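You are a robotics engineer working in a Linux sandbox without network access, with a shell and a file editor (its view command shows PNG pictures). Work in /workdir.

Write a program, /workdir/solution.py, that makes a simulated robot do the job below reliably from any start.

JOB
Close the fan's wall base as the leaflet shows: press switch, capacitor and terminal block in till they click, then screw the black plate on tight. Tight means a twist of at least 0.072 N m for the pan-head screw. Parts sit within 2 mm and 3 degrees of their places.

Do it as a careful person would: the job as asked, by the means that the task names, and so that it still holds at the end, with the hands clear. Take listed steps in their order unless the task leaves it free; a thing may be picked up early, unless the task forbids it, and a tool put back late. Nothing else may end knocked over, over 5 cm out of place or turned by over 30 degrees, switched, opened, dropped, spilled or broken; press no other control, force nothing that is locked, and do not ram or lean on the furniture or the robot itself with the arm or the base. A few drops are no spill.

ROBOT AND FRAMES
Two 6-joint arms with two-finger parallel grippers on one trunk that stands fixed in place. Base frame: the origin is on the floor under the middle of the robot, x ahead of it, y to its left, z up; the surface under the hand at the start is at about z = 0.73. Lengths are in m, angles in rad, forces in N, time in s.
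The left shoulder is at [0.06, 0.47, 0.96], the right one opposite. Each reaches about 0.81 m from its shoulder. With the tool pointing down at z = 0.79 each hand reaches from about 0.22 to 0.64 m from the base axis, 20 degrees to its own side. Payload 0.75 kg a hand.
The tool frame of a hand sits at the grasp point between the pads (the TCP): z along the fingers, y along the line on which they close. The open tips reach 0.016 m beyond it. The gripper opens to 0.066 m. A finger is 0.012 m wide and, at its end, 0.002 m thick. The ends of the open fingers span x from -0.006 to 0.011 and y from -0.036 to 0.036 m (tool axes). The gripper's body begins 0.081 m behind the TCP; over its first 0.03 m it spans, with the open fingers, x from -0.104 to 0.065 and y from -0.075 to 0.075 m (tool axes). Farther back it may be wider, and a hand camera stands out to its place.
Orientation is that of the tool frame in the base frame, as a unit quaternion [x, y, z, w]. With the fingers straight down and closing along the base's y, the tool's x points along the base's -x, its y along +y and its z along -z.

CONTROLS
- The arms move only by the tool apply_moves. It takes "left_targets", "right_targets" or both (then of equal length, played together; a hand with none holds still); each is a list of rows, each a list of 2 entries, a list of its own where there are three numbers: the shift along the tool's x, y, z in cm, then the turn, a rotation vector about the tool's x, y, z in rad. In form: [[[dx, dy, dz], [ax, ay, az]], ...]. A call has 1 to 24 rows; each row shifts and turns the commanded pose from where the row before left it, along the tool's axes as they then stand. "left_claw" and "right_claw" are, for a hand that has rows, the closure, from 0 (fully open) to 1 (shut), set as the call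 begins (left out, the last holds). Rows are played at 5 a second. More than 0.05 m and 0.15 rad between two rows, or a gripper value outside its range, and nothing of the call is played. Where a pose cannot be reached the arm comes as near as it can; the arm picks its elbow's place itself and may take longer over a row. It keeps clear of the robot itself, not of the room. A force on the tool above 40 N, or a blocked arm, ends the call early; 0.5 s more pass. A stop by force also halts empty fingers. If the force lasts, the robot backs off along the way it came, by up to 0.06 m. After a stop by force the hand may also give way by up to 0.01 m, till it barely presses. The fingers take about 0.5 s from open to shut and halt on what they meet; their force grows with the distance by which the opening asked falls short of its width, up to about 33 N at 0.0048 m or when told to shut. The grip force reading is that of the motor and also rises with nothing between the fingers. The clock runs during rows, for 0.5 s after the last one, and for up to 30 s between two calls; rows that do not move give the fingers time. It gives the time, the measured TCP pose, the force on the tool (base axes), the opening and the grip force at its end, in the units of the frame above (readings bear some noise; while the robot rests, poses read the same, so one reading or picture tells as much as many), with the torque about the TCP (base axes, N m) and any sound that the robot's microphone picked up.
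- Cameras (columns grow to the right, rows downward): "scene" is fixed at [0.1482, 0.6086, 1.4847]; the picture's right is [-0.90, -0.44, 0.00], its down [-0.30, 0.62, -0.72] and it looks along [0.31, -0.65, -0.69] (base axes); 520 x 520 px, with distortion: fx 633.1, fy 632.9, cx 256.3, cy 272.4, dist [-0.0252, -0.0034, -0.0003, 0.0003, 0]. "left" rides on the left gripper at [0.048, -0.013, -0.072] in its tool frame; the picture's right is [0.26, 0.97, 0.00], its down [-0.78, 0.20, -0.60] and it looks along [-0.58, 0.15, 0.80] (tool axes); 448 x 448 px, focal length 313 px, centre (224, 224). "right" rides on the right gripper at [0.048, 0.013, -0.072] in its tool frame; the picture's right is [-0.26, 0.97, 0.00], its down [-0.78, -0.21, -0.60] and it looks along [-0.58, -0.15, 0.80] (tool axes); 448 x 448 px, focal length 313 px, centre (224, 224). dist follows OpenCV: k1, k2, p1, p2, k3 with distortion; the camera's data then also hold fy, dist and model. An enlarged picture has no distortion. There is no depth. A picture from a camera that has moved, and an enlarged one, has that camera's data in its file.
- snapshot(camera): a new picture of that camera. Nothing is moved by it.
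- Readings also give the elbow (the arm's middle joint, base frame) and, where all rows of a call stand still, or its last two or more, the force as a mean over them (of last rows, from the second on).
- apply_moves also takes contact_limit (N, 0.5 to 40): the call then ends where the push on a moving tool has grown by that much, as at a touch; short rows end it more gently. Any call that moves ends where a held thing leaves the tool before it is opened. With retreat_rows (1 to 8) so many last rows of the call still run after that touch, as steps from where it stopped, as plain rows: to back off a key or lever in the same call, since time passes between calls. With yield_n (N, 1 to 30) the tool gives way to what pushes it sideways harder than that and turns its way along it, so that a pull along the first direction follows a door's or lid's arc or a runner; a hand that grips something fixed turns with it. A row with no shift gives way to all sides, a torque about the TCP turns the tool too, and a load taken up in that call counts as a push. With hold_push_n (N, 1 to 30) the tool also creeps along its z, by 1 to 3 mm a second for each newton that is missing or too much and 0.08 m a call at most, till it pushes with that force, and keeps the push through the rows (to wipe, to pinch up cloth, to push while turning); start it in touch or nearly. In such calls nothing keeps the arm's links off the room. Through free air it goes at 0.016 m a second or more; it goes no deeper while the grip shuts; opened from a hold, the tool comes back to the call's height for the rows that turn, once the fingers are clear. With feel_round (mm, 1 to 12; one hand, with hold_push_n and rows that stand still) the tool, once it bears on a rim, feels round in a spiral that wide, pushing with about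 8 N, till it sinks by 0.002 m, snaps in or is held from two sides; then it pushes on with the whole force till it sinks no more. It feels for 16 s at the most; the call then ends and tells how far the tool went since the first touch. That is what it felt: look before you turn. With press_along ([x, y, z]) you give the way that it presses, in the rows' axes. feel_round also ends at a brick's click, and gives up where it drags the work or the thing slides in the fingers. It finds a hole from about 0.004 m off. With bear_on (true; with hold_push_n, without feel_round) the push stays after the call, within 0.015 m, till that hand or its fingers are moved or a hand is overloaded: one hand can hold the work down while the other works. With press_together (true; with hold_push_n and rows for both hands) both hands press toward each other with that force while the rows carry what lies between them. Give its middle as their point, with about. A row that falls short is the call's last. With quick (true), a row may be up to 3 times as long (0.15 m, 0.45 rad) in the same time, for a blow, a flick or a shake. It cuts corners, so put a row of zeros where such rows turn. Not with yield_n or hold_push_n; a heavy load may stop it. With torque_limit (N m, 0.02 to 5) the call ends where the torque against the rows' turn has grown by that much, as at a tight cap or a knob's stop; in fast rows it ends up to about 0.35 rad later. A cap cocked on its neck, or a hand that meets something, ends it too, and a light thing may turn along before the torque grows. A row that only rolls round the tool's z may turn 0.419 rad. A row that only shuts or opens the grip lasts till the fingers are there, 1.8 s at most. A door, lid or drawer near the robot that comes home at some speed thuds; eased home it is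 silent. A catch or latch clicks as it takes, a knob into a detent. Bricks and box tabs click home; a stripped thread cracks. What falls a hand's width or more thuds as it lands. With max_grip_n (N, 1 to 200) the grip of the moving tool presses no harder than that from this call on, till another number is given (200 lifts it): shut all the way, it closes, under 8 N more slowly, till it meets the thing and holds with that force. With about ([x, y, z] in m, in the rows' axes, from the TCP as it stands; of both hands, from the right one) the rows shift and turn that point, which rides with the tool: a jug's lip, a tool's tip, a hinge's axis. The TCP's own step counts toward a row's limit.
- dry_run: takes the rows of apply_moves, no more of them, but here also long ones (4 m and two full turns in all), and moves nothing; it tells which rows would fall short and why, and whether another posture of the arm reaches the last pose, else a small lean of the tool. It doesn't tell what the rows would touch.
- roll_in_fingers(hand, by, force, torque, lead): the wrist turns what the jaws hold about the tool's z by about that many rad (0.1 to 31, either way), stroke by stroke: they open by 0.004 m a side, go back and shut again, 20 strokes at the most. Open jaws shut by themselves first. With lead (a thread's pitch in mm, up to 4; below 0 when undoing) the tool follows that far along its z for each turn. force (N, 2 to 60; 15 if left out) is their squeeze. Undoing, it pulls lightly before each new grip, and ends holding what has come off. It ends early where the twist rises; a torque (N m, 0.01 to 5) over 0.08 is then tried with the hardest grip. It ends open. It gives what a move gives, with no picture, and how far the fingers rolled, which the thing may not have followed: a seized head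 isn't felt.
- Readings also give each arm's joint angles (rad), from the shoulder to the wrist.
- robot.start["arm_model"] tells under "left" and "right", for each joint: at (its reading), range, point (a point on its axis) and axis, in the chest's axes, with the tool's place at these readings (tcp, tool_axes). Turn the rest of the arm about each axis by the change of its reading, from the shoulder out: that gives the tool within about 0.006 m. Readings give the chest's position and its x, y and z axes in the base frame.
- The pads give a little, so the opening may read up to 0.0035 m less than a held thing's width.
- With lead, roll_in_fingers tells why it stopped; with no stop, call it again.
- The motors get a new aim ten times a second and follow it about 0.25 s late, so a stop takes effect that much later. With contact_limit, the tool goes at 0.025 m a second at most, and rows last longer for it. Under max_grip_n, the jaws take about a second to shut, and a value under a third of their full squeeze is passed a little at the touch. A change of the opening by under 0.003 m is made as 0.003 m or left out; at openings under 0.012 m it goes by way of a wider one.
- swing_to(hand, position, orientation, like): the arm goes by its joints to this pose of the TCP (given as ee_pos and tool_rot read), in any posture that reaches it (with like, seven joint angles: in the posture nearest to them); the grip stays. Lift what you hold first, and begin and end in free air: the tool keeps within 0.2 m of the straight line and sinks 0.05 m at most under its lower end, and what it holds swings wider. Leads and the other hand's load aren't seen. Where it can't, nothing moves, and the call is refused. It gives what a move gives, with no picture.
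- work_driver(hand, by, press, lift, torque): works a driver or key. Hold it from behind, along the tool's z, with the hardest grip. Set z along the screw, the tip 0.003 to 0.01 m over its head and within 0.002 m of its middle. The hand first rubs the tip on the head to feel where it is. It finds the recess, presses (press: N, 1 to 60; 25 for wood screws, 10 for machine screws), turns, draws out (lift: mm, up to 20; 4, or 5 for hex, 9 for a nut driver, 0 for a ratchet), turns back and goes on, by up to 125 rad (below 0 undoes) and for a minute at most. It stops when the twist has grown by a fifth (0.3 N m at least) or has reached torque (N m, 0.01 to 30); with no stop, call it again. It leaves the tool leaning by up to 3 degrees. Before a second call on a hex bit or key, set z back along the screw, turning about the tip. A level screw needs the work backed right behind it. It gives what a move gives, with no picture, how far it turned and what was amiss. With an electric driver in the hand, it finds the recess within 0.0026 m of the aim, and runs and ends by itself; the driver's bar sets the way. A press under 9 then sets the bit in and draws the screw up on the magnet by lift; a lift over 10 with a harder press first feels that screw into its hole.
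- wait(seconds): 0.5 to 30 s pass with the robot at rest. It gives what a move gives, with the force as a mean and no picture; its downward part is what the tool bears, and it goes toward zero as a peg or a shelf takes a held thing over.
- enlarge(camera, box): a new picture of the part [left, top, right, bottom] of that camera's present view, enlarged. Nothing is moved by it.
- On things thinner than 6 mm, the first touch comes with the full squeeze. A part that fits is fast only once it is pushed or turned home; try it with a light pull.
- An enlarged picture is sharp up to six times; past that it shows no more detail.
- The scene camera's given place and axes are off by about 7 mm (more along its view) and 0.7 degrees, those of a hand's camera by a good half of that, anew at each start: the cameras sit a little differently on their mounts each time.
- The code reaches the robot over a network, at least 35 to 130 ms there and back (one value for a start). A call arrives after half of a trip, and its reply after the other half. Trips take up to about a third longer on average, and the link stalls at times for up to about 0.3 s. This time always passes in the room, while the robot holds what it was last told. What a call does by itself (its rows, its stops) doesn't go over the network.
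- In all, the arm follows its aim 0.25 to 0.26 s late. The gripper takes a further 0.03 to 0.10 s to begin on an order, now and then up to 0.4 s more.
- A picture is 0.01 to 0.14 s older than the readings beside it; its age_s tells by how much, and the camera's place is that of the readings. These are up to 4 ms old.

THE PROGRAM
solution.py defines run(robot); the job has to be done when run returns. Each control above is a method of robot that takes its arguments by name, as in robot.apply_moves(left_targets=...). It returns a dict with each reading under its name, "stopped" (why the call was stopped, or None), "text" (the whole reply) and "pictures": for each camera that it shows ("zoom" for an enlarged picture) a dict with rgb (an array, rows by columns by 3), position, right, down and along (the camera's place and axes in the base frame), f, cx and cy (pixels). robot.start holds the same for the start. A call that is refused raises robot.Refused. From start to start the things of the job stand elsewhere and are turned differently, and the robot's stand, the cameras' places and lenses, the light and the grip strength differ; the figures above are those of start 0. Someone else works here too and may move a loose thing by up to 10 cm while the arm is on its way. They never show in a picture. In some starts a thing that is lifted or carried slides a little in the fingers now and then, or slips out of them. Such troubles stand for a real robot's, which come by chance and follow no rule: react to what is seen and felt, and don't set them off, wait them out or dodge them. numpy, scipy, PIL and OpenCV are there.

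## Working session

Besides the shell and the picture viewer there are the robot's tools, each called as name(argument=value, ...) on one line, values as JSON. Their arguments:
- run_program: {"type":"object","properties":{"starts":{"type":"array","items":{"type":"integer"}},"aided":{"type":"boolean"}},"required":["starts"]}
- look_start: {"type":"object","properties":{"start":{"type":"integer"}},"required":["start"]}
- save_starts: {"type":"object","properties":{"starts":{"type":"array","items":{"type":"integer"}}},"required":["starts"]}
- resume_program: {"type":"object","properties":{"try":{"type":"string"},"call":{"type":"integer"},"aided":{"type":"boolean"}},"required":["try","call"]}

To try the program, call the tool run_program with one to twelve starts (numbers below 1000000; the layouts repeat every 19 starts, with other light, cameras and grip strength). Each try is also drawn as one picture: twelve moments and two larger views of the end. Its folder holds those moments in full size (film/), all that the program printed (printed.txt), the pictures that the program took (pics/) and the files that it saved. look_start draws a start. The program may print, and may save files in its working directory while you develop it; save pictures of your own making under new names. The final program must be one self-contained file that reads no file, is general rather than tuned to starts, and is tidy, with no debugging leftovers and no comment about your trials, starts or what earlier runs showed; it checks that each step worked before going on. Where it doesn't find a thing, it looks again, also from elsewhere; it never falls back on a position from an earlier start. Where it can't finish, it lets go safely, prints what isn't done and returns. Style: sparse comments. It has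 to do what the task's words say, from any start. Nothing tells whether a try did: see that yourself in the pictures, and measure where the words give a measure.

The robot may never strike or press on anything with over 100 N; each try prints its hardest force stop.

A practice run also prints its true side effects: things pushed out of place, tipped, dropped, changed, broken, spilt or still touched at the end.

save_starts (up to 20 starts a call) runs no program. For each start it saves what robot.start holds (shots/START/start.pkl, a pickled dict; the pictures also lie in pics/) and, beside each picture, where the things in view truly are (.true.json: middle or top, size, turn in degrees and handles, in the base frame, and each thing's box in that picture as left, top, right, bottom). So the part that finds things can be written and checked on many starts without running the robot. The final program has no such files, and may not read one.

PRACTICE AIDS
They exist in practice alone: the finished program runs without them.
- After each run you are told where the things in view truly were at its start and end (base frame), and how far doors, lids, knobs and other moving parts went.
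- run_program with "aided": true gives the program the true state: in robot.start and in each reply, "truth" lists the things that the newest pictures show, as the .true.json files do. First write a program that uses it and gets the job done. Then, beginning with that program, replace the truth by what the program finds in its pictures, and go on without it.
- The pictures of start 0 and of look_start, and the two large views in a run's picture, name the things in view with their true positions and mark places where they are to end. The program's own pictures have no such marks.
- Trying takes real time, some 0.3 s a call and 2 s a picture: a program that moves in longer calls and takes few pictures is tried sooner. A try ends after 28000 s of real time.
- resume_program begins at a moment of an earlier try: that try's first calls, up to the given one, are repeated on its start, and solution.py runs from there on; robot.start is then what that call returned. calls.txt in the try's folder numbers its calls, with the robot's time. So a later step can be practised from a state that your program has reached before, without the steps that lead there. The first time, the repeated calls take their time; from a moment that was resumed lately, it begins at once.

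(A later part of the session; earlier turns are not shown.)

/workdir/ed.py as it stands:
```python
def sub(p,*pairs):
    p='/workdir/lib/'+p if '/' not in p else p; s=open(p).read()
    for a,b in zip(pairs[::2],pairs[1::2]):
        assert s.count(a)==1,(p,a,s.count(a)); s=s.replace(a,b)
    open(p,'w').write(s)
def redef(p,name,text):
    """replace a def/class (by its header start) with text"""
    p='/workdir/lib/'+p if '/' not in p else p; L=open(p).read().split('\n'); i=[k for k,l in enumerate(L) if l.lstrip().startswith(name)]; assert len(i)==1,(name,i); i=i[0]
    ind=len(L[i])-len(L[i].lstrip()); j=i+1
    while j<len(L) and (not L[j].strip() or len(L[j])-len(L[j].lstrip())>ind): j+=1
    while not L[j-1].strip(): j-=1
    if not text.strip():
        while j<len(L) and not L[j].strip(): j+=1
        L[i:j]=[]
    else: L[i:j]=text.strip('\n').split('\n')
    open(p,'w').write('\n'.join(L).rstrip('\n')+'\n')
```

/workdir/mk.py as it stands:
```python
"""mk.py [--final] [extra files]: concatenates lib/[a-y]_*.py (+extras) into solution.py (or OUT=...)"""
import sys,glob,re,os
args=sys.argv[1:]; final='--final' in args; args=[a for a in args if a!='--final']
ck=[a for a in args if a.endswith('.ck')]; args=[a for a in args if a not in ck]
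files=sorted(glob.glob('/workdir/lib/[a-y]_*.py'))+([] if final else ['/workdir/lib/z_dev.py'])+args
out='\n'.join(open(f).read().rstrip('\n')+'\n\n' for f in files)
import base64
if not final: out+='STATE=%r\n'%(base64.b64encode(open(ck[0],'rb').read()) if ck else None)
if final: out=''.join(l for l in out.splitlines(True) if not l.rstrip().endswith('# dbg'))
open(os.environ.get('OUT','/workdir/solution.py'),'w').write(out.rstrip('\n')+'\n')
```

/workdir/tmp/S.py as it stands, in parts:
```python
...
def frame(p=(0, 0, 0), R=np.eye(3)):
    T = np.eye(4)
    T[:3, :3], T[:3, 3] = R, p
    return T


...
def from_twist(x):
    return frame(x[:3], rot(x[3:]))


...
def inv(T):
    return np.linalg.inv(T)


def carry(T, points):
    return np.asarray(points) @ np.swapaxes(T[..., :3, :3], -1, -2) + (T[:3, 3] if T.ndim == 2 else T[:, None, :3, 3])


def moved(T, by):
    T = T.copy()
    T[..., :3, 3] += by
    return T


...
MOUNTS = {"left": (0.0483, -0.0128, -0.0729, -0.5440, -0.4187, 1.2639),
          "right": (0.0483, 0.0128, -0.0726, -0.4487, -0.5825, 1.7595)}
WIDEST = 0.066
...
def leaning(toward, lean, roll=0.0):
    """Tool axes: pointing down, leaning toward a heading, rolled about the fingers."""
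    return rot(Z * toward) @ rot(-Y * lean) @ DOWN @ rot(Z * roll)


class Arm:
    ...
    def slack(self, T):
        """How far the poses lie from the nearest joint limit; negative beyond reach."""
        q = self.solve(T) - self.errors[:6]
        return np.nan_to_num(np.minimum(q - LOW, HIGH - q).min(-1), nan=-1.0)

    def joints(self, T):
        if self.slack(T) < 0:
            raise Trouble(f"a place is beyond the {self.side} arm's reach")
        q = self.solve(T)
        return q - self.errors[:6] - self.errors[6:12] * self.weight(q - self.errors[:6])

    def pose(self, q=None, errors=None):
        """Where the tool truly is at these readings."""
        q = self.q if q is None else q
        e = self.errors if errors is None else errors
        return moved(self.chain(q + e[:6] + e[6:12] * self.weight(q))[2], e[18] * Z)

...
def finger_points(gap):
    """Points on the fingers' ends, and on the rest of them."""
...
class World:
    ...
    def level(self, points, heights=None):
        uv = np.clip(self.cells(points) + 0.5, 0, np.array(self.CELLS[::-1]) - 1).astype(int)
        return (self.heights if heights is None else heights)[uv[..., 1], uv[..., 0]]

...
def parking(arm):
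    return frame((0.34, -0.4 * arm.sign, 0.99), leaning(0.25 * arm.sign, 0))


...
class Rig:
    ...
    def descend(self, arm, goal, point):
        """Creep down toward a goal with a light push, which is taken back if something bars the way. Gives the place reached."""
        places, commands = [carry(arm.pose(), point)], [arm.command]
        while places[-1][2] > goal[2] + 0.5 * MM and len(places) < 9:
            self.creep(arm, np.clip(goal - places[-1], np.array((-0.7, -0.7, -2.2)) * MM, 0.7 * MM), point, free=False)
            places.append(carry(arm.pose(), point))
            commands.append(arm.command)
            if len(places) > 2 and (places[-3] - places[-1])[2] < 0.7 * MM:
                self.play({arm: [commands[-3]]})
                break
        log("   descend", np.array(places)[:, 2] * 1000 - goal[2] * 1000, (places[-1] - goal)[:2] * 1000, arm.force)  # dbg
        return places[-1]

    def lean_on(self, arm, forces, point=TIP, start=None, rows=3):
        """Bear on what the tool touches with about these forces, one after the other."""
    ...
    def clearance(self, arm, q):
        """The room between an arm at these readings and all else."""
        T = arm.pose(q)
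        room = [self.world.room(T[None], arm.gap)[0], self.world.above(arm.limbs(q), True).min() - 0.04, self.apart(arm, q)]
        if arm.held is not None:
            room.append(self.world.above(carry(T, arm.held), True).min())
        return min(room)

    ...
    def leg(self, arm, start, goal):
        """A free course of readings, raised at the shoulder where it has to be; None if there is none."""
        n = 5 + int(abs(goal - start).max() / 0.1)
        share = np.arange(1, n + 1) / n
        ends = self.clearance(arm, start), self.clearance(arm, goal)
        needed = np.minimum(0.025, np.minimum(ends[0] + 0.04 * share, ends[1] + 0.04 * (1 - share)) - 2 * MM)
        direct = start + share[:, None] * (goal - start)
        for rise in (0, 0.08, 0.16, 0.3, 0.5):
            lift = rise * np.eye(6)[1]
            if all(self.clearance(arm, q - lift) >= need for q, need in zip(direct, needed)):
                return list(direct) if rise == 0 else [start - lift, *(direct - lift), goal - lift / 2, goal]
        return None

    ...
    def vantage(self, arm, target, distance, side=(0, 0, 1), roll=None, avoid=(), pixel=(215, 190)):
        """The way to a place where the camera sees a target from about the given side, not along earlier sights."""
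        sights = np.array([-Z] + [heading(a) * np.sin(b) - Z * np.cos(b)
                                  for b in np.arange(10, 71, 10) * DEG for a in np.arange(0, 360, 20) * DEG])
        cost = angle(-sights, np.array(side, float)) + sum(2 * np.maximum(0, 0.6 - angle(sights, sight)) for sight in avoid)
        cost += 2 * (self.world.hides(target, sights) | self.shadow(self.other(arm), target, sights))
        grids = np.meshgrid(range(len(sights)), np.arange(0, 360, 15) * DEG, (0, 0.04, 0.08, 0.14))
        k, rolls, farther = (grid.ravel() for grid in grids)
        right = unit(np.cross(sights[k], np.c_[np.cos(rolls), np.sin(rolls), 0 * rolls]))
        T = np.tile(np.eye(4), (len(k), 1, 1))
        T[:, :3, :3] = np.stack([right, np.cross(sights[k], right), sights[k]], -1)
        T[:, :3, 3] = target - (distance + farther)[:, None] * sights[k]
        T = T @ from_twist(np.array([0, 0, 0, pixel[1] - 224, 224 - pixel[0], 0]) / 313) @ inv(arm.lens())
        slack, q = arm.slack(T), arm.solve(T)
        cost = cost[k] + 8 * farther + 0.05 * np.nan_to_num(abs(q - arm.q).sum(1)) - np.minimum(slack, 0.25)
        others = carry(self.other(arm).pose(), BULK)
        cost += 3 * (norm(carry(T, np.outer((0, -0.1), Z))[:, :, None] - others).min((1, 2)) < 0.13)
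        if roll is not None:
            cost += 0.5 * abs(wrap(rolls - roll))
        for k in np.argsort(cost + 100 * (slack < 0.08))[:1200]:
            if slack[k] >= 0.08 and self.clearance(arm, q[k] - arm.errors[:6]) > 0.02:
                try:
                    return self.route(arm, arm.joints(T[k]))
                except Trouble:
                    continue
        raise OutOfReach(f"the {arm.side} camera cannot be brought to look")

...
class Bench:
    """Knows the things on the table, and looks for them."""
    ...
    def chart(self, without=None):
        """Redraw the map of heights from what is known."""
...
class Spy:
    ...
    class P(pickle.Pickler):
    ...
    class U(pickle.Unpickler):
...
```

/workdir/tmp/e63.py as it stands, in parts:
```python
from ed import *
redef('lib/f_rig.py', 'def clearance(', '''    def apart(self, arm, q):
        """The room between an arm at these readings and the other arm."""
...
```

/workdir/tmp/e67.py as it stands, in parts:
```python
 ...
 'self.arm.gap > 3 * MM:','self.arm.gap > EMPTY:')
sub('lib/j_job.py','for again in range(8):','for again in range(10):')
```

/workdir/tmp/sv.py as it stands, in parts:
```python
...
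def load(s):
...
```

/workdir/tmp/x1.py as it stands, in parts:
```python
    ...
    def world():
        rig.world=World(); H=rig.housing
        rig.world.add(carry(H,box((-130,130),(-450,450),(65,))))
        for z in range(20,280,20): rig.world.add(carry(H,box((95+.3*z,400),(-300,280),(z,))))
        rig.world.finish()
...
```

View /workdir/tmp/out.png

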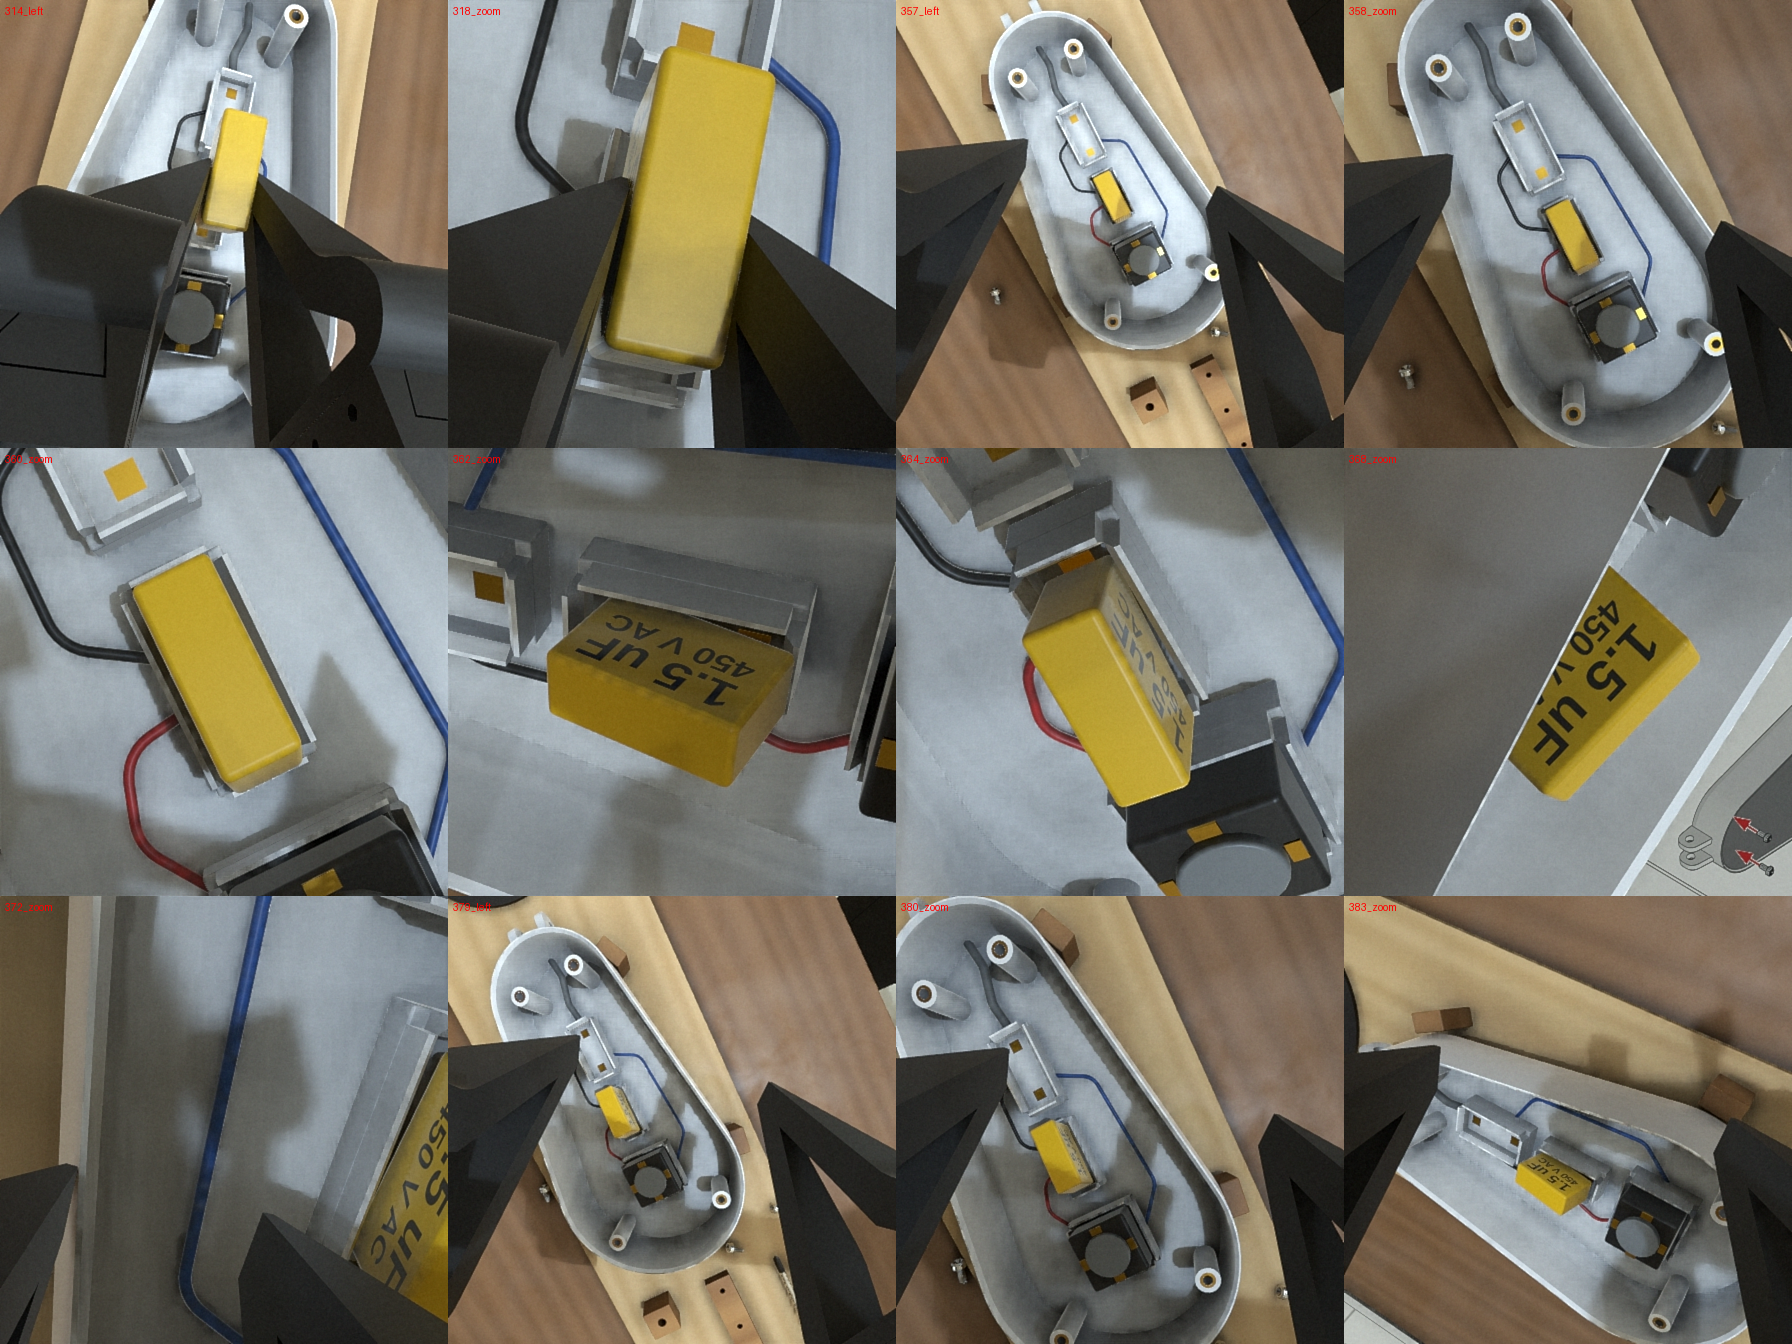

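```bash
cd /workdir; for n in 357_left 360_zoom 362_zoom 364_zoom 368_zoom 372_zoom 379_left; do python - <<EOF
import json
d=json.load(open('runs/064_start107/pics/$n.json')); print('$n',{k:d[k] for k in ('position','along','right','down','f','cx','cy')})
EOF
done; cat lib/e_world.py; cat lib/d_things.py
```

```text
357_left {'position': [0.4128, 0.0433, 1.0148], 'along': [0.0673, 0.0626, -0.9958], 'right': [-0.8437, 0.5364, -0.0233], 'down': [0.5326, 0.8416, 0.0889], 'f': 312.8, 'cx': 224.0, 'cy': 224.0}
360_zoom {'position': [0.4165, 0.0478, 0.9314], 'along': [0.0671, 0.0665, -0.9956], 'right': [-0.8522, 0.5228, -0.0226], 'down': [0.519, 0.8498, 0.0917], 'f': 922.0, 'cx': 241.7, 'cy': 330.1}
362_zoom {'position': [0.3261, 0.0821, 0.8908], 'along': [0.6929, -0.2108, -0.6895], 'right': [0.0198, 0.9615, -0.2741], 'down': [0.7208, 0.1763, 0.6704], 'f': 910.0, 'cx': 253.1, 'cy': 325.8}
364_zoom {'position': [0.3649, -0.0357, 0.893], 'along': [0.3518, 0.6092, -0.7108], 'right': [-0.8445, 0.534, 0.0397], 'down': [0.4038, 0.5863, 0.7023], 'f': 910.0, 'cx': 256.0, 'cy': 325.8}
368_zoom {'position': [0.2377, 0.0505, 0.8393], 'along': [0.9406, -0.0807, -0.3298], 'right': [0.328, 0.4673, 0.821], 'down': [0.0878, -0.8804, 0.466], 'f': 1130.2, 'cx': 249.3, 'cy': 325.2}
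372_zoom {'position': [0.4014, 0.0713, 0.8957], 'along': [0.0664, -0.4987, -0.8642], 'right': [0.9926, 0.1215, 0.0061], 'down': [0.1019, -0.8582, 0.5032], 'f': 854.5, 'cx': 153.0, 'cy': 458.9}
379_left {'position': [0.4134, 0.0424, 1.0136], 'along': [0.059, 0.0667, -0.9961], 'right': [-0.844, 0.5363, -0.014], 'down': [0.5332, 0.8414, 0.0879], 'f': 312.8, 'cx': 224.0, 'cy': 224.0}
# What stands in the way

def hull_points(corners, spacing):
    """Points on the faces of a box."""
    low, high = corners.min(0), corners.max(0)
    grid = np.array(list(itertools.product(*(np.linspace(a, b, 2 + int((b - a) / spacing)) for a, b in zip(low, high)))))
    return grid[(np.isclose(grid, low) | np.isclose(grid, high)).any(1)]


def finger_points(gap):
    """Points on the fingers' ends, and on the rest of them."""
    ends, rest = [], []
    for side in (-1, 1):
        sections = finger_sections(gap, side)
        rings = np.concatenate([sections, (sections[:, [0, 1, 3, 2]] + sections[:, [1, 3, 2, 0]]) / 2], 1)
        ends += list(np.linspace(rings[0], rings[1], 12))
        rest += list(rings[1:]) + list((rings[1:-1] + rings[2:]) / 2)
    return np.vstack(ends), np.vstack(rest)


GRIPPER = (box((-27, 20), (-75, 75), (-81, -112)), box((-104, -58), (-32, 32), (-90, -135)),
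           box((40, 64), (-24, 24), (-70, -92)))
BODY = np.vstack([hull_points(corners, 0.016) for corners in GRIPPER])
BULK = np.vstack([*GRIPPER, box((4,), (-25, 25), (10, -35))])


class World:
    """A map of heights over the table."""

    ORIGIN, CELLS = np.array([0.0, -0.8]), (1600, 1000)

    def __init__(self):
        self.heights = np.full(self.CELLS, TABLE, np.float32)
        self.add(box((0, 185), (-600, 600), (855,)))
        self.ground = self.heights
        self.finish()

    def cells(self, points):
        return (points[..., :2] - self.ORIGIN) / MM

    def add(self, corners, wall=0, up=Z):
        """Raise the map to the top of a convex solid, which faces up, or of a wall of some mm along its outline."""
        uv = self.cells(corners)
        low = np.clip(uv.min(0) - wall - 2, 0, None).astype(int)
        patch = self.heights[low[1]:max(int(uv[:, 1].max()) + wall + 3, 0), low[0]:max(int(uv[:, 0].max()) + wall + 3, 0)]
        if patch.size:
            mask, hull = np.zeros(patch.shape, np.uint8), cv2.convexHull(np.round((uv - low) * 8).astype(np.int32))
            if wall:
                cv2.polylines(mask, [hull], True, 1, wall - 1, shift=3)
            else:
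                cv2.fillConvexPoly(mask, hull, 1, shift=3)
            x, y = (self.ORIGIN[i] + (low[i] + np.arange(patch.shape[1 - i])) * MM for i in (0, 1))
            top = ((corners @ up).max() - up[0] * x - up[1] * y[:, None]) / up[2]
            np.maximum(patch, top, out=patch, where=mask > 0)

    def finish(self):
        self.near, self.wide = (cv2.dilate(self.heights, np.ones((n, n), np.uint8)) for n in (3, 13))
        return self

    def level(self, points, heights=None):
        uv = np.clip(self.cells(points) + 0.5, 0, np.array(self.CELLS[::-1]) - 1).astype(int)
        return (self.heights if heights is None else heights)[uv[..., 1], uv[..., 0]]

    def above(self, points, wide=False):
        return points[..., 2] - self.level(points, self.wide if wide else self.near)

    def rooms(self, tools, gap):
        """The height over the map of the fingers' ends, and of the rest of the gripper, at these poses."""
        ends, rest = finger_points(gap)
        return self.above(carry(tools, ends)).min(1), self.above(carry(tools, np.vstack([rest, BODY])), True).min(1)

    def room(self, tools, gap):
        ends, rest = self.rooms(tools, gap)
        return np.minimum(ends, rest - 4 * MM)

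    def hides(self, point, sights):
        """Which sights to a point the map blocks."""
        return (self.above(point - sights[:, None] * np.arange(24, 120, 3)[:, None] * MM, True) < 0).any(1)
# The things of the job. The housing's frame lies on the table under the middle of its rim, y toward the wide end.

RIM, BOSS_TOP, SEAT_FLOOR = 62, 57, 30
BOSSES = ((-43, 92), (43, 92), (-22, -98), (22, -98))


def pear(inset, z, n=1):
    """Edges along the housing's outline, inset by some mm."""
    wide, narrow = np.array([0, 60.5, z]), np.array([0, -84.5, z])
    slant = np.arcsin(24 / 145)
    right, left, R, r = heading(-slant), heading(np.pi + slant), 68 - inset, 44 - inset
    return np.vstack([arc(wide, R, 30 * n, -slant, np.pi + slant), line(wide + R * left, narrow + r * left, 18 * n),
                      arc(narrow, r, 18 * n, np.pi + slant, 2 * np.pi - slant),
                      line(narrow + r * right, wide + R * right, 18 * n)])


SHELL = np.vstack([pear(0, RIM)[:, :3], pear(2, 19)[:, :3]])


def open_housing_edges(filled):
    edges = [pear(0, RIM, 2)]
    for x, y in BOSSES:
        edges += [arc(np.array([x, y, BOSS_TOP]), 6.5, 16), reverse(arc(np.array([x, y, BOSS_TOP]), 4, 14))]
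    for y, offset in ((60.5, 11.5), (6, 12.5), (-48, 14.5))[filled:]:
        edges += [reverse(oblong(0, y + side * offset, SEAT_FLOOR, 3, 3, 3)) for side in (-1, 1)]
    return np.vstack(edges)


def find_shell(view, expected, spread, unsure):
    """A rough pose of the housing from its outline."""
    turns = np.arange(-2.5, 2.6, 0.25 if spread[5, 5] > 0.01 else 0.5) * min(np.sqrt(spread[5, 5]), 0.15)
    lifts = np.arange(-2, 3) * min(np.sqrt(spread[2, 2]), 0.012)
    guess = expected
    for window in (min(3 * unsure + 0.01, 0.2), 0.012):
        poses = [flat_frame(*guess[:2, 3], yaw_of(expected) + a, TABLE + z) for a in turns for z in lifts]
        guess = match_level(view, [SHELL], "grey", poses, RIM * MM, window)
    return fit(lambda v, T: [("grey", *silhouette(v, T, [SHELL]))], [view], expected, spread, np.array([7, 5, 3]) * MM, guess)[0]


BOARD_TOP, STRIP_TOP, STAND_TOP = 9, 19, 29
PLANK = box((-95, 95), (-445, 415), (0, BOARD_TOP))
STRIP = box((-18, 8), (182.5, 327.5), (BOARD_TOP, STRIP_TOP))
STAND = box((42, 68), (177, 203), (BOARD_TOP, STAND_TOP))
STAND_HOLE = np.array([55, 190, STAND_TOP])


def board_edges(view, T):
    """The board's upper edges that face away from the camera, and the holes in its fixtures."""
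    rim = oblong(0, -15, BOARD_TOP, 95, 430, 70)
    rim = rim[(np.cross(Z, rim[:, 3:]) * (carry(inv(T), view.pose[:3, 3]) - rim[:, :3])).sum(1) > 0]
    holes = [arc(np.array([-5, 195 + 40 * i, STRIP_TOP]), 2.6, 10) for i in range(4)] + [arc(STAND_HOLE, 3.9, 12)]
    return [("light", rim[abs(rim[:, 1]) > 0.15]), ("dark", np.vstack(holes))]


HOLES = [drum(3, (STRIP_TOP,), -5, 195 + 40 * i) for i in range(4)] + [drum(4, (STAND_TOP,), *STAND_HOLE[:2])]
DRIVER = [box((-66, -58), (186, 290), (14, 24)), box((-79, -45), (286, 395), (BOARD_TOP, 40))]
FIXTURES = [PLANK, STRIP, STAND, *DRIVER, box((-86, -38), (330, 370), (15,)), box((-11, 11), (128, 142), (39,)),
            *(drum(13, (39,), side * x, y) for side in (-1, 1) for x, y in ((72, 60), (46, -103)))]
INSIDE = [pear(0, 24)[:, :3], box((-14, 14), (-150, -128), (55,)), *(drum(6.5, (BOSS_TOP,), *boss) for boss in BOSSES),
          box((-21, 21), (39, 82), (38,)), box((-12, 12), (-72, 28), (38,))]


PLATE_TOP = 60
HANGER = box((-15, 15), (-15, 35), (PLATE_TOP, 75))
LID = [np.vstack([pear(3.5, z)[:, :3] for z in (BOSS_TOP, PLATE_TOP)]), HANGER]
LID_EDGES = [("dark", pear(3.5, PLATE_TOP, 2)), ("light", oblong(0, 80, 60.3, 15, 28, 12))]
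CLOSED_EDGES = [("light", pear(0, RIM, 2)), ("dark", pear(3.1, RIM - 1.2, 2)), LID_EDGES[1]]
```

```bash
cd /workdir; cat > solution.py <<'EOF'
def truth(robot):
    print([(t["name"][-8:], t["centre"], t["yaw"], t["tilt"]) for t in robot.snapshot(camera="scene").get("truth", []) if "centre" in t and any(k in t["name"] for k in ("housing", "board", "capac"))])
def run(robot):
    print(robot.start["text"][:1500]); truth(robot); robot.snapshot(camera="left")
    print(robot.wait(seconds=1)["text"][:700])
EOF
cp solution.py tmp/diag.py
```

```text
(no output)
```

resume_program(try="064_start107", call=323, aided=true)

```text
start 107: the program ran to its end; ended at 565 s after 3 calls; force stops 0; side effects: none; picture: runs/065_start107/film.png
truly, at the start (base frame, m): black hanger plate middle [0.563, -0.353, 0.748], turned -90.0 degrees; rotary switch block middle [0.599, 0.154, 0.761], turned 50.0 degrees; plug-in capacitor middle [0.651, 0.237, 0.746], turned 73.0 degrees; terminal block middle [0.553, 0.341, 0.747], turned 9.0 degrees; pan-head screw middle [0.478, 0.106, 0.742], turned -168.0 degrees; pan-head screw middle [0.661, 0.09, 0.738], turned 21.0 degrees; pan-head screw middle [0.63, 0.307, 0.742], turned -28.0 degrees; pan-head screw middle [0.53, 0.123, 0.742], turned -171.0 degrees; green screwdriver middle [0.501, 0.247, 0.754], turned -90.0 degrees; open base housing middle [0.563, -0.054, 0.769], turned -90.0 degrees; cradle board middle [0.563, -0.058, 0.749], turned -90.0 degrees
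truly, at the end (base frame, m): black hanger plate middle [0.41, -0.271, 0.748], turned -92.0 degrees; rotary switch block middle [0.422, 0.1, 0.763], turned -92.0 degrees; plug-in capacitor middle [0.42, 0.047, 0.776], turned 87.0 degrees; terminal block middle [0.431, 0.423, 0.747], turned 6.0 degrees; pan-head screw middle [0.342, 0.191, 0.742], turned -172.0 degrees; pan-head screw middle [0.56, 0.074, 0.733], turned -164.0 degrees; pan-head screw middle [0.505, 0.384, 0.742], turned -28.0 degrees; pan-head screw middle [0.395, 0.206, 0.742], turned -175.0 degrees; open base housing middle [0.419, 0.029, 0.769], turned -93.0 degrees; cradle board middle [0.419, 0.024, 0.749], turned -93.0 degrees; green screwdriver middle [0.372, 0.331, 0.754], turned -93.0 degrees
time: 563.4
left_ee_pos: [0.3205, 0.0468, 0.808]
left_tool_rot: [0.434, 0.763, 0.426, 0.217]
left_contact_force: [-1.6, 7.6, 2.3]
left_mean force: [-1.75, 7.99, 3.16]
left_ft_torque: [0.03, 0.04, 0.06]
left_finger_gap: 0.0659
left_gripper_force: 0.1
left_joint angles: [1.342, 0.96, 0.0, 1.201, -0.911, 1.51, 0.627]
left_elbow: [0.1241, 0.1969, 1.0828]
right_ee_pos: [0.3484, -0.3931, 0.9944]
right_tool_rot: [-0.096, 0.994, 0.025, 0.035]
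right_contact_force: [-0.2, 0.6, -1.6]
right_mean force: [-0.46, -0.21, -0.12]
right_ft_torque: [0.01, -0.05, 0.0]
right_finger_gap: 0.0657
right_gripper_force: 0.2
right_joint angles: [0.232, -0.222, 0.0, 2.037, 0.042, 1.251, 0.026]
right_elbow: [0.0519, -0.4719, 1.2659]
left joints allow a turn about the tool's z of: [1.396, -2.443]
chest position: [-0.0001, -0.0, 0.96]
chest axes: [[1.0, 0.0, 0.0], [0.0, 1.0, 0.0], [0.0, 0.0, 1.0]]
[('apacitor', [0.42, 0.047, 0.776], 87.0, 13), (' housing', [0.419, 0.029, 0.769], -93.0, 0), ('le board', [0.419, 0.024, 0.749], -93.0, 0)]
time: 565.0
left_ee_pos: [0.3204, 0.0467, 0.8079]
left_tool_rot: [0.435, 0.763, 0.426, 0.218]
left_contact_force: [-1.2, 7.7, 3.3]
left_mean force: [-1.45, 7.25, 3.18]
left_ft_torque: [0.01, 0.03, 0.05]
left_finger_gap: 0.0659
left_gripper_force: 0.1
left_joint angles: [1.342, 0.96, 0.0, 1.201, -0.911, 1.51, 0.627]
left_elbow: [0.1241, 0.1969, 1.0828]
right_ee_pos: [0.3484, -0.3931, 0.9944]
right_tool_rot: [-0.096, 0.994, 0.025, 0.035]
right_contact_force: [-0.5, -0.3, -0.3]
right_mean force: [-0.38, -0.07, -0.24]
right_ft_torque: [-0.03, -0.03, 0.01]
right_finger_gap: 0.0657
right_gripper_force: 0.0
right_joint angles: [0.232, -0.222, 0.0, 2.037, 0.042, 1.251, 0.026]
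right_elbow: [0.0519, -
```

resume_program(try="064_start107", call=325, aided=true)

```text
start 107: the program ran to its end; ended at 568 s after 3 calls; force stops 0; side effects: none; picture: runs/066_start107/film.png
truly, at the start (base frame, m): black hanger plate middle [0.563, -0.353, 0.748], turned -90.0 degrees; rotary switch block middle [0.599, 0.154, 0.761], turned 50.0 degrees; plug-in capacitor middle [0.651, 0.237, 0.746], turned 73.0 degrees; terminal block middle [0.553, 0.341, 0.747], turned 9.0 degrees; pan-head screw middle [0.478, 0.106, 0.742], turned -168.0 degrees; pan-head screw middle [0.661, 0.09, 0.738], turned 21.0 degrees; pan-head screw middle [0.63, 0.307, 0.742], turned -28.0 degrees; pan-head screw middle [0.53, 0.123, 0.742], turned -171.0 degrees; green screwdriver middle [0.501, 0.247, 0.754], turned -90.0 degrees; open base housing middle [0.563, -0.054, 0.769], turned -90.0 degrees; cradle board middle [0.563, -0.058, 0.749], turned -90.0 degrees
truly, at the end (base frame, m): black hanger plate middle [0.41, -0.271, 0.748], turned -92.0 degrees; rotary switch block middle [0.422, 0.1, 0.763], turned -92.0 degrees; plug-in capacitor middle [0.42, 0.047, 0.776], turned 87.0 degrees; terminal block middle [0.431, 0.423, 0.747], turned 6.0 degrees; pan-head screw middle [0.342, 0.191, 0.742], turned -172.0 degrees; pan-head screw middle [0.56, 0.074, 0.733], turned -164.0 degrees; pan-head screw middle [0.505, 0.384, 0.742], turned -28.0 degrees; pan-head screw middle [0.395, 0.206, 0.742], turned -175.0 degrees; open base housing middle [0.419, 0.029, 0.769], turned -93.0 degrees; cradle board middle [0.419, 0.024, 0.749], turned -93.0 degrees; green screwdriver middle [0.372, 0.331, 0.754], turned -93.0 degrees
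time: 565.9
left_ee_pos: [0.3202, 0.0469, 0.8078]
left_tool_rot: [0.435, 0.763, 0.426, 0.217]
left_contact_force: [-1.1, 5.3, -1.2]
left_ft_torque: [-0.15, -0.08, -0.07]
left_finger_gap: 0.0659
left_gripper_force: 0.1
left_joint angles: [1.342, 0.96, 0.0, 1.201, -0.909, 1.511, 0.625]
left_elbow: [0.1241, 0.1969, 1.0829]
right_ee_pos: [0.3486, -0.3934, 0.9943]
right_tool_rot: [-0.096, 0.994, 0.025, 0.035]
right_contact_force: [-0.9, 0.3, -0.5]
right_ft_torque: [0.01, 0.01, -0.06]
right_finger_gap: 0.0657
right_gripper_force: 0.0
right_joint angles: [0.232, -0.222, 0.0, 2.037, 0.042, 1.251, 0.026]
right_elbow: [0.052, -0.472, 1.266]
chest position: [-0.0001, -0.0, 0.96]
chest axes: [[1.0, 0.0, 0.0], [0.0, 1.0, 0.0], [0.0, 0.0, 1.0]]
[('apacitor', [0.42, 0.047, 0.776], 87.0, 13), (' housing', [0.419, 0.029, 0.769], -93.0, 0), ('le board', [0.419, 0.024, 0.749], -93.0, 0)]
time: 567.5
left_ee_pos: [0.3202, 0.0468, 0.8079]
left_tool_rot: [0.435, 0.763, 0.426, 0.216]
left_contact_force: [-0.8, 4.7, 0.3]
left_mean force: [-1.05, 4.88, -0.28]
left_ft_torque: [-0.12, -0.04, -0.08]
left_finger_gap: 0.0659
left_gripper_force: 0.0
left_joint angles: [1.342, 0.96, 0.0, 1.199, -0.909, 1.511, 0.625]
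left_elbow: [0.1241, 0.1969, 1.0829]
right_ee_pos: [0.3486, -0.3934, 0.9943]
right_tool_rot: [-0.096, 0.994, 0.025, 0.035]
right_contact_force: [-0.7, -0.2, 0.2]
right_mean force: [-0.43, -0.27, -0.29]
right_ft_torque: [0.0, -0.03, 0.0]
right_finger_gap: 0.0657
right_gripper_force: 0.1
right_joint angles: [0.232, -0.222, 0.0, 2.037, 0.042, 1.251, 0.026]
right_elbow: [0.052, -
```

```bash
cd /workdir; cp tmp/final_064.py solution.py; grep -av "^register\|^settle\|^notice\|^hole\|^head" runs/060_start37/out.txt | grep -a "STEP 1 " -A42 | cut -c1-250; for r in runs/060_start*/out.txt; do echo $r $(grep -a "^  then" $r | sed 's/.*\] \[//; s/\]//' | awk '{f=sqrt($1*$1+$2*$2+$3*$3); printf "%.0f ", f}'); done
```

```text
=== STEP 1 bringing the board near call 49 time 100.0
plate spot [ 0.42 -0.43  0.68 -0.   -0.   -2.04] share 0.76
plate [  415.5   -431.31   682.72    -9.64    -7.14 -2044.86] share 0.84 label 1.00
off workplace [  61.46 -187.1     0.      0.      0.    -12.57]
drag 0.4 0.0
gap 0.002
  short [ 11.8   -6.16   1.23   6.3  -10.55 -38.6 ]
  then [ 11.58  -6.68   1.66   7.52 -17.67 -49.77] [13.6  3.7 -5.1]
  then [  0.81  -3.05   1.23   1.38 -15.62 -48.78] [11.1  2.4 -2.8]
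  [66 apply_moves t=130] stopped in row 4 (right hand): the force on the tool passed its limit at 40 N (the readings are from after the stop); the commanded pose is now the measured one
stop right [ 0.88  0.52  1.83 -0.02  0.82  2.31] [2.3 4.5 4.3] [ 0.32 -0.17  0.78 -2.04 -2.38  0.08] apart 394 room 33
TROUBLE bringing the board near : a move was stopped: stopped in row 4 (right hand): the force on the tool passed its limit at 40 N (the readings are from after the stop); the commanded pose is now the measured one call 67 
plate spot [ 0.31 -0.43  0.68  0.   -0.01 -2.12] share 0.77
plate [  311.05  -432.19   682.83    -8.24    -2.56 -2119.8 ] share 0.82 label 1.00
off workplace [ -22.23 -191.13    0.      0.      0.    -73.63]
drag 0.4 0.0
gap 0.002
  short [ -7.1    3.05  -0.89  -2.47  11.97 -12.23]
  then [-7.31  3.52 -1.25 -1.65 17.82 -3.95] [-13.5  -4.3   8.4]
  then [-7.62  4.43 -1.34 -1.32 20.7  14.34] [-18.6  -6.3  10. ]
  then [14.32 -5.43 -0.15  8.84  5.02 -0.56] [-6.2 -1.8  0.9]
  then [15.81 -6.48  0.08  6.81  1.79 -8.86] [1.5 1.5 4.5]
  short [ -0.26  -6.39  -0.91  -8.87   9.94 -13.63]
  short [ 20.68 -21.79  -0.74 -29.82  -1.58 -45.29]
  then [ 20.68 -20.51  -0.59 -33.11  -2.26 -53.92] [ -7.6 -27.6   5.4]
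  then [ 18.83 -15.89  -0.24 -31.05 -11.2  -57.39] [ -1.  -15.7   6.4]
  then [ 13.33  -8.74   0.22 -23.36 -15.66 -56.89] [ -0.4 -17.9   3.2]
  then [ 13.59  -9.15   0.28 -24.52 -17.28 -68.14] [  3.  -15.1   3.8]
off workplace [ 12.24 -10.32   0.     0.     0.   -75.5 ]
=== DONE 1 bringing the board near cpu 4 rss 191 plate [356, -250, 748] y151 t0; block [450, 195, 756] y109 t90; capacitor [463, 323, 746] y-143 t90; block [567, 132, 738] y86 t90; screw [449, 256, 742] y-1 t78; screw [565, 36, 738] y-17 t180; housin
checkpoint s02 call 120 time 220.2
=== STEP 2 finding the parts call 120 time 220.2
=== DONE 2 finding the parts cpu 22 rss 193 plate [356, -250, 748] y151 t0; block [450, 195, 756] y109 t90; capacitor [463, 323, 746] y-143 t90; block [567, 132, 738] y86 t90; screw [449, 256, 742] y-1 t78; screw [565, 36, 738] y-17 t180; housing [41
checkpoint s03 call 180 time 265.8
=== STEP 3 pressing in the switch call 180 time 265.8
locate switch [451.92 197.42 755.12] [-0.24  0.97 -0.01] share 0.74 likeness 2.19 sure 0.34 <block 3mm tilt 90>
grounded 2.071 -0.681
plan switch direct -0.75 chosen 0.24 here 0.48 last 1.00 lean 15 [ 0.3   0.34  0.75 -1.57 -0.   -0.  ]
pregrasp [-0.8   1.07 -1.47] share 0.90
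grip 33.1 of 33.6 [0.03 0.12 0.18]
hold [-0.2  -2.36 -0.22] [ 0.08 -0.14 -0.32] share 0.94 gap 33.1
hold [-0.27 -0.3  -0.36] [-0.01  0.04  0.13] share 0.96 gap 33.1
bring slack 0.45 ends 21.6 rest 50.0
runs/060_start19/out.txt 15 13 12 23 27 19 11 31 17 29 17 22 17 11 12 29 22 27 26
runs/060_start21/out.txt 14 31 28 20 13 14 12 29 25 26 16
runs/060_start22/out.txt 18 11 25 12 10 12 29 25 26 18 19 16 16 17 18 15
runs/060_start23/out.txt 15 27 32 20 22 21 19 16 13 22 25 13
runs/060_start24/out.txt 13 16 21 23 24 16 15 18 11 18 19 19 15
runs/060_start25/out.txt 16 17 22 29 27 18 17 19 17 21 17 20 15
runs/060_start27/out.txt 13 24 28 18 8 27 23 20 16 17 15 27 19 13 11
runs/060_start28/out.txt 17 15 28 15 9 11 25 31 20 16 16 11 27 25 24 25
runs/060_start31/out.txt 13 17 11 19 25 29 15 27 20 16 15 19 19 15 18 18 17 18 21 25 24 19 25 28 18 11
runs/060_start34/out.txt 16 26 15 8 11 27 22 23 19 16 14 25 25 13
runs/060_start36/out.txt 15 12 6 11 19 24 21 29 26 21 19 20 18 30 22 21 21
runs/060_start37/out.txt 15 12 16 22 7 5 29 17 18 16 17 11 21 27 22
```

```bash
cd /workdir; sed -n 55,100p runs/064_start110/calls.txt | awk '{printf "%s %s %s %s %s %s; ", $1,$2,$4,$5,$6,$7}'; ls runs/064_start110/film
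```

```text
55 117.8 apply_moves   ; 56 119.7 apply_moves   ; 57 119.8 snapshot   ; 58 120.8 swing_to   ; 59 126.3 apply_moves   ; 60 128.7 apply_moves   ; 61 128.9 snapshot   ; 62 129.8 apply_moves   ; 63 131.4 apply_moves   ; 64 132.9 apply_moves   ; 65 136.2 apply_moves   ; 66 137.4 apply_moves   ; 67 139.3 apply_moves   ; 68 140.2 swing_to   ; 69 141.6 apply_moves   ; 70 143.5 apply_moves   ; 71 144.4 swing_to   ; 72 145.2 swing_to   ; 73 148.5 apply_moves   ; 74 149.4 swing_to   ; 75 153.3 apply_moves   ; 76 153.4 snapshot   ; 77 153.6 enlarge   ; 78 157.6 apply_moves   ; 79 157.9 snapshot   ; 80 162.7 apply_moves   ; 81 162.8 snapshot   ; 82 168.4 apply_moves   ; 83 169.4 apply_moves   ; 84 169.6 snapshot   ; 85 170.6 swing_to   ; 86 176.1 apply_moves   ; 87 177.5 apply_moves   ; 88 177.7 snapshot   ; 89 178.6 apply_moves   ; 90 180.2 apply_moves   ; 91 181.7 apply_moves   ; 92 182.5 apply_moves   ; 93 183.7 apply_moves   ; 94 185.0 apply_moves   ; 95 186.2 apply_moves   ; 96 187.5 apply_moves   ; 97 188.7 apply_moves   ; 98 194.2 apply_moves   ; 99 195.6 apply_moves   ; 100 196.9 apply_moves   ; 00_0s.png
01_77s.png
02_136s.png
03_280s.png
04_446s.png
05_763s.png
06_942s.png
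07_1292s.png
08_1590s.png
09_2174s.png
10_2544s.png
11_2904s.png
```

```bash
cd /workdir; git -C . status >/dev/null 2>&1; diff -rq lib lib_bak_064; cat > tmp/e71.py <<'EOF'
from ed import *
sub('lib/e_world.py',
'''        self.near, self.wide = (cv2.dilate(self.heights, np.ones((n, n), np.uint8)) for n in (3, 13))
''','''        self.near, self.wide, self.far = (cv2.dilate(self.heights, np.ones((n, n), np.uint8)) for n in (3, 13, 45))
''',
'''    def hides(self, point, sights):''','''    def headroom(self, tool, gap):
        """The height of the fingers over all that stands near them."""
        points = carry(tool, np.vstack(finger_points(gap)))
        return (points[:, 2] - self.level(points, self.far)).min()

    def hides(self, point, sights):''')
sub('lib/f_rig.py',
'''        n = 5 + int(abs(goal - start).max() / 0.1)
        share''','''        n = 4 * (5 + int(abs(goal - start).max() / 0.1))
        share''',
'''                return list(direct) if rise == 0 else [start - lift, *(direct - lift), goal - lift / 2, goal]
''','''                course = list(direct[3::4] - lift)
                return course if rise == 0 else [start - lift, *course, goal - lift / 2, goal]
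''',
'''        for k in np.argsort(cost + 100 * (slack < 0.08))[:1200]:
            if slack[k] >= 0.08 and self.clearance(arm, q[k] - arm.errors[:6]) > 0.02:
''','''        gap = WIDEST if arm.held is None else arm.gap
        for k in np.argsort(cost + 100 * (slack < 0.08))[:1200]:
            if slack[k] >= 0.08 and self.world.headroom(T[k], gap) > 0.01 and self.clearance(arm, q[k] - arm.errors[:6]) > 0.02:
''')
sub('lib/j_job.py',
'''arm.force)  # dbg
            rig.lean_on(arm, 0 * Z)
        finally:''','''arm.force)  # dbg
                rig.lean_on(arm, 0 * Z)
        finally:''')
EOF
PYTHONPATH=. python tmp/e71.py && OUT=tmp/S.py python mk.py && cd tmp && python - <<'EOF'
import pickle,time,numpy as np
from S import *
class R:
    start=pickle.load(open('../shots/12/start.pkl','rb'))
    class Refused(Exception): pass
b=Bench(R()); rig=b.rig
rig.places[:]=(0.419,0.029,-0.05)
t=time.time(); b.chart(); print('chart',time.time()-t)
arm=rig.left
t=time.time()
for i in range(200): rig.clearance(arm,arm.q)
print('clear',(time.time()-t)/200)
q=np.array([1.342, 0.96, 1.201, -0.911, 1.51, 0.627]); arm.q=q
print(rig.clearance(arm,q), rig.world.headroom(arm.pose(),WIDEST))
t=time.time(); c=rig.vantage(arm,np.array([.42,.047,.776]),.16,side=(-1,0,.6)); print(time.time()-t,len(c), arm.pose(c[-1])[:3,3],rig.world.headroom(arm.pose(c[-1]),WIDEST))
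g=arm.joints(frame((.42,.047,.83),leaning(-1.57,0.3,0)))
c=rig.leg(arm,q,g); print(np.round([arm.pose(x)[:3,3] for x in c[:4]],3))
EOF
```

```text
chart 0.06216621398925781
clear 0.0009221994876861573
0.02131404333894297 0.030940254678301415
0.06963658332824707 6 [0.33 0.04 0.84] 0.060060106822575676Traceback (most recent call last):
  File "<stdin>", line 17, in <module>
TypeError: 'NoneType' object is not subscriptable
```

```bash
cd /workdir/tmp && cat > t72.py <<'EOF'
import pickle,time,json,numpy as np
from S import *
class R:
    start=pickle.load(open('../shots/12/start.pkl','rb'))
    class Refused(Exception): pass
b=Bench(R()); rig=b.rig
rig.places[:]=(0.419,0.029,-0.05)
b.chart(); arm=rig.left
q=np.array([1.342, 0.96, 1.201, -0.911, 1.51, 0.627]); arm.q=q; arm.gap=.066
d=json.load(open('../runs/064_start107/pics/372_zoom.json'))
C=frame(d['position'],np.array([d['right'],d['down'],d['along']]).T)
T=C@inv(from_twist(np.array(MOUNTS['left']))); U,_,V=np.linalg.svd(T[:3,:3]); T[:3,:3]=U@V
print(T)
g=arm.joints(moved(T,Z*.015)); print(g)
n=5+int(abs(g-q).max()/.1)
for lift in (0,.08,.16):
  print(lift,[int(1000*rig.clearance(arm,q+(g-q)*i/(4*n)-lift*np.eye(6)[1])) for i in range(4*n+1)])
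print(np.round([arm.pose(q+(g-q)*i/n)[:3,3] for i in range(n+1)],3))
print(rig.leg(arm,q,g))
EOF
python t72.py
```

```text
[[ 0.14  0.99 -0.01  0.41]
 [ 0.98 -0.14  0.11  0.03]
 [ 0.11 -0.02 -0.99  0.82]
 [ 0.    0.    0.    1.  ]]
[ 0.92  0.98  0.74 -0.06  1.51 -0.78]
0 [21, 22, 24, 25, 38, 32, 30, 29, 28, 28, 27, 27, 26, 26, 29, 28, 29, 29, 29, 29, 28, 28, 28, 29, 29, 29, 29, 30, 30, 30, 31, 29, 27, 25, 24, 22, 20, 19, 17, 16, 15, 14, 13, 13, 12, 12, 12, 12, 12, 13, 13, 14, 15, 16, 17, 19, 20, 22, 24, 25, 27, 29, 8, 8, 8, 9, 11, 12, 14, 15, 16, 18, 16, 14, 12, 11, 9]
0.08 [5, 5, 5, 4, 4, 4, 5, 5, 5, 5, 6, 6, 7, 8, 8, 9, 10, 11, 11, 12, 13, 14, 14, 14, 14, 14, 14, 14, 15, 15, 13, 11, 10, 8, 7, 6, 5, 4, 4, 3, 3, 3, 3, 3, 4, 5, 6, 7, 8, 9, 11, 10, 9, 8, 6, 4, 2, 0, -1, -3, -5, -7, -9, -11, -13, -15, -16, -18, -19, -20, -22, -22, -23, -24, -24, -24, -23]
0.16 [-33, -35, -37, -38, -40, -41, -41, -42, -42, -42, -42, -42, -41, -40, -39, -38, -37, -36, -35, -33, -32, -30, -29, -28, -26, -25, -23, -22, -21, -19, -18, -17, -16, -14, -13, -12, -13, -14, -16, -17, -19, -20, -22, -24, -25, -27, -29, -30, -32, -34, -35, -37, -39, -40, -42, -43, -44, -45, -46, -46, -47, -46, -46, -45, -44, -43, -41, -39, -37, -35, -32, -30, -27, -27, -27, -27, -26]
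[[0.32 0.05 0.81]
 [0.33 0.05 0.81]
 [0.33 0.05 0.81]
 [0.33 0.05 0.8 ]
 [0.34 0.05 0.8 ]
 [0.34 0.05 0.8 ]
 [0.34 0.05 0.8 ]
 [0.35 0.05 0.8 ]
 [0.35 0.05 0.8 ]
 [0.36 0.05 0.8 ]
 [0.36 0.05 0.8 ]
 [0.37 0.05 0.81]
 [0.37 0.05 0.81]
 [0.38 0.04 0.81]
 [0.38 0.04 0.81]
 [0.39 0.04 0.81]
 [0.39 0.04 0.82]
 [0.4  0.04 0.82]
 [0.4  0.03 0.83]
 [0.41 0.03 0.83]]
None
```

```bash
cd /workdir/tmp && cat >> t72.py <<'EOF'
rig.right.q=rig.right.joints(parking(rig.right))
print('parked')
for lift in (0,.08,.16):
  print(lift,[int(1000*rig.clearance(arm,q+(g-q)*i/(4*n)-lift*np.eye(6)[1])) for i in range(4*n+1)])
print([round(float(rig.world.level(np.array([x,.05,0]))),3) for x in np.arange(.34,.37,.002)])
T=arm.pose(q+(g-q)*8/n); e,r=finger_points(.066); P=carry(T,e); print(P.min(0),P.max(0)); print(T)
c=rig.leg(arm,q,g); print(np.round([arm.pose(x)[:3,3] for x in c[:4]],3))
EOF
python t72.py | sed -n '/parked/,$p'
```

```text
parked
0 [21, 22, 24, 25, 38, 32, 30, 29, 28, 28, 27, 27, 26, 26, 29, 28, 29, 29, 29, 29, 28, 28, 28, 29, 29, 29, 29, 30, 30, 30, 31, 31, 32, 32, 33, 33, 34, 35, 35, 36, 37, 37, 38, 39, 40, 40, 40, 33, 33, 33, 33, 33, 33, 33, 33, 33, 34, 34, 34, 35, 35, 36, 8, 8, 8, 9, 11, 12, 14, 15, 16, 21, 23, 28, 29, 34, 40]
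0.08 [63, 65, 66, 68, 70, 69, 68, 67, 67, 66, 66, 65, 67, 66, 67, 67, 67, 67, 67, 67, 67, 67, 68, 68, 68, 68, 69, 69, 70, 70, 71, 71, 72, 72, 73, 73, 74, 75, 75, 76, 77, 78, 79, 76, 76, 75, 75, 75, 75, 76, 76, 76, 76, 77, 77, 77, 78, 78, 43, 44, 45, 46, 48, 49, 50, 52, 53, 58, 59, 64, 66, 71, 73, 78, 83, 85, 90]
0.16 [106, 107, 108, 107, 107, 107, 106, 106, 105, 105, 104, 104, 106, 106, 106, 106, 107, 107, 107, 107, 107, 108, 108, 108, 109, 109, 109, 110, 110, 111, 111, 112, 112, 113, 114, 114, 115, 116, 117, 117, 118, 118, 118, 118, 118, 118, 119, 119, 119, 119, 120, 120, 120, 121, 121, 82, 83, 84, 85, 86, 88, 89, 90, 92, 93, 98, 100, 104, 109, 111, 116, 118, 119, 125, 130, 132, 137]
[0.739, 0.739, 0.739, 0.739, 0.739, 0.739, 0.739, 0.739, 0.739, 0.792, 0.792, 0.792, 0.754, 0.754, 0.754]
[0.29 0.02 0.77] [0.39 0.07 0.85]
[[-0.37  0.85  0.37  0.35]
 [ 0.87  0.18  0.46  0.05]
 [ 0.33  0.49 -0.8   0.8 ]
 [ 0.    0.    0.    1.  ]]
[[0.32 0.04 0.85]
 [0.33 0.04 0.84]
 [0.33 0.04 0.84]
 [0.34 0.04 0.84]]
```

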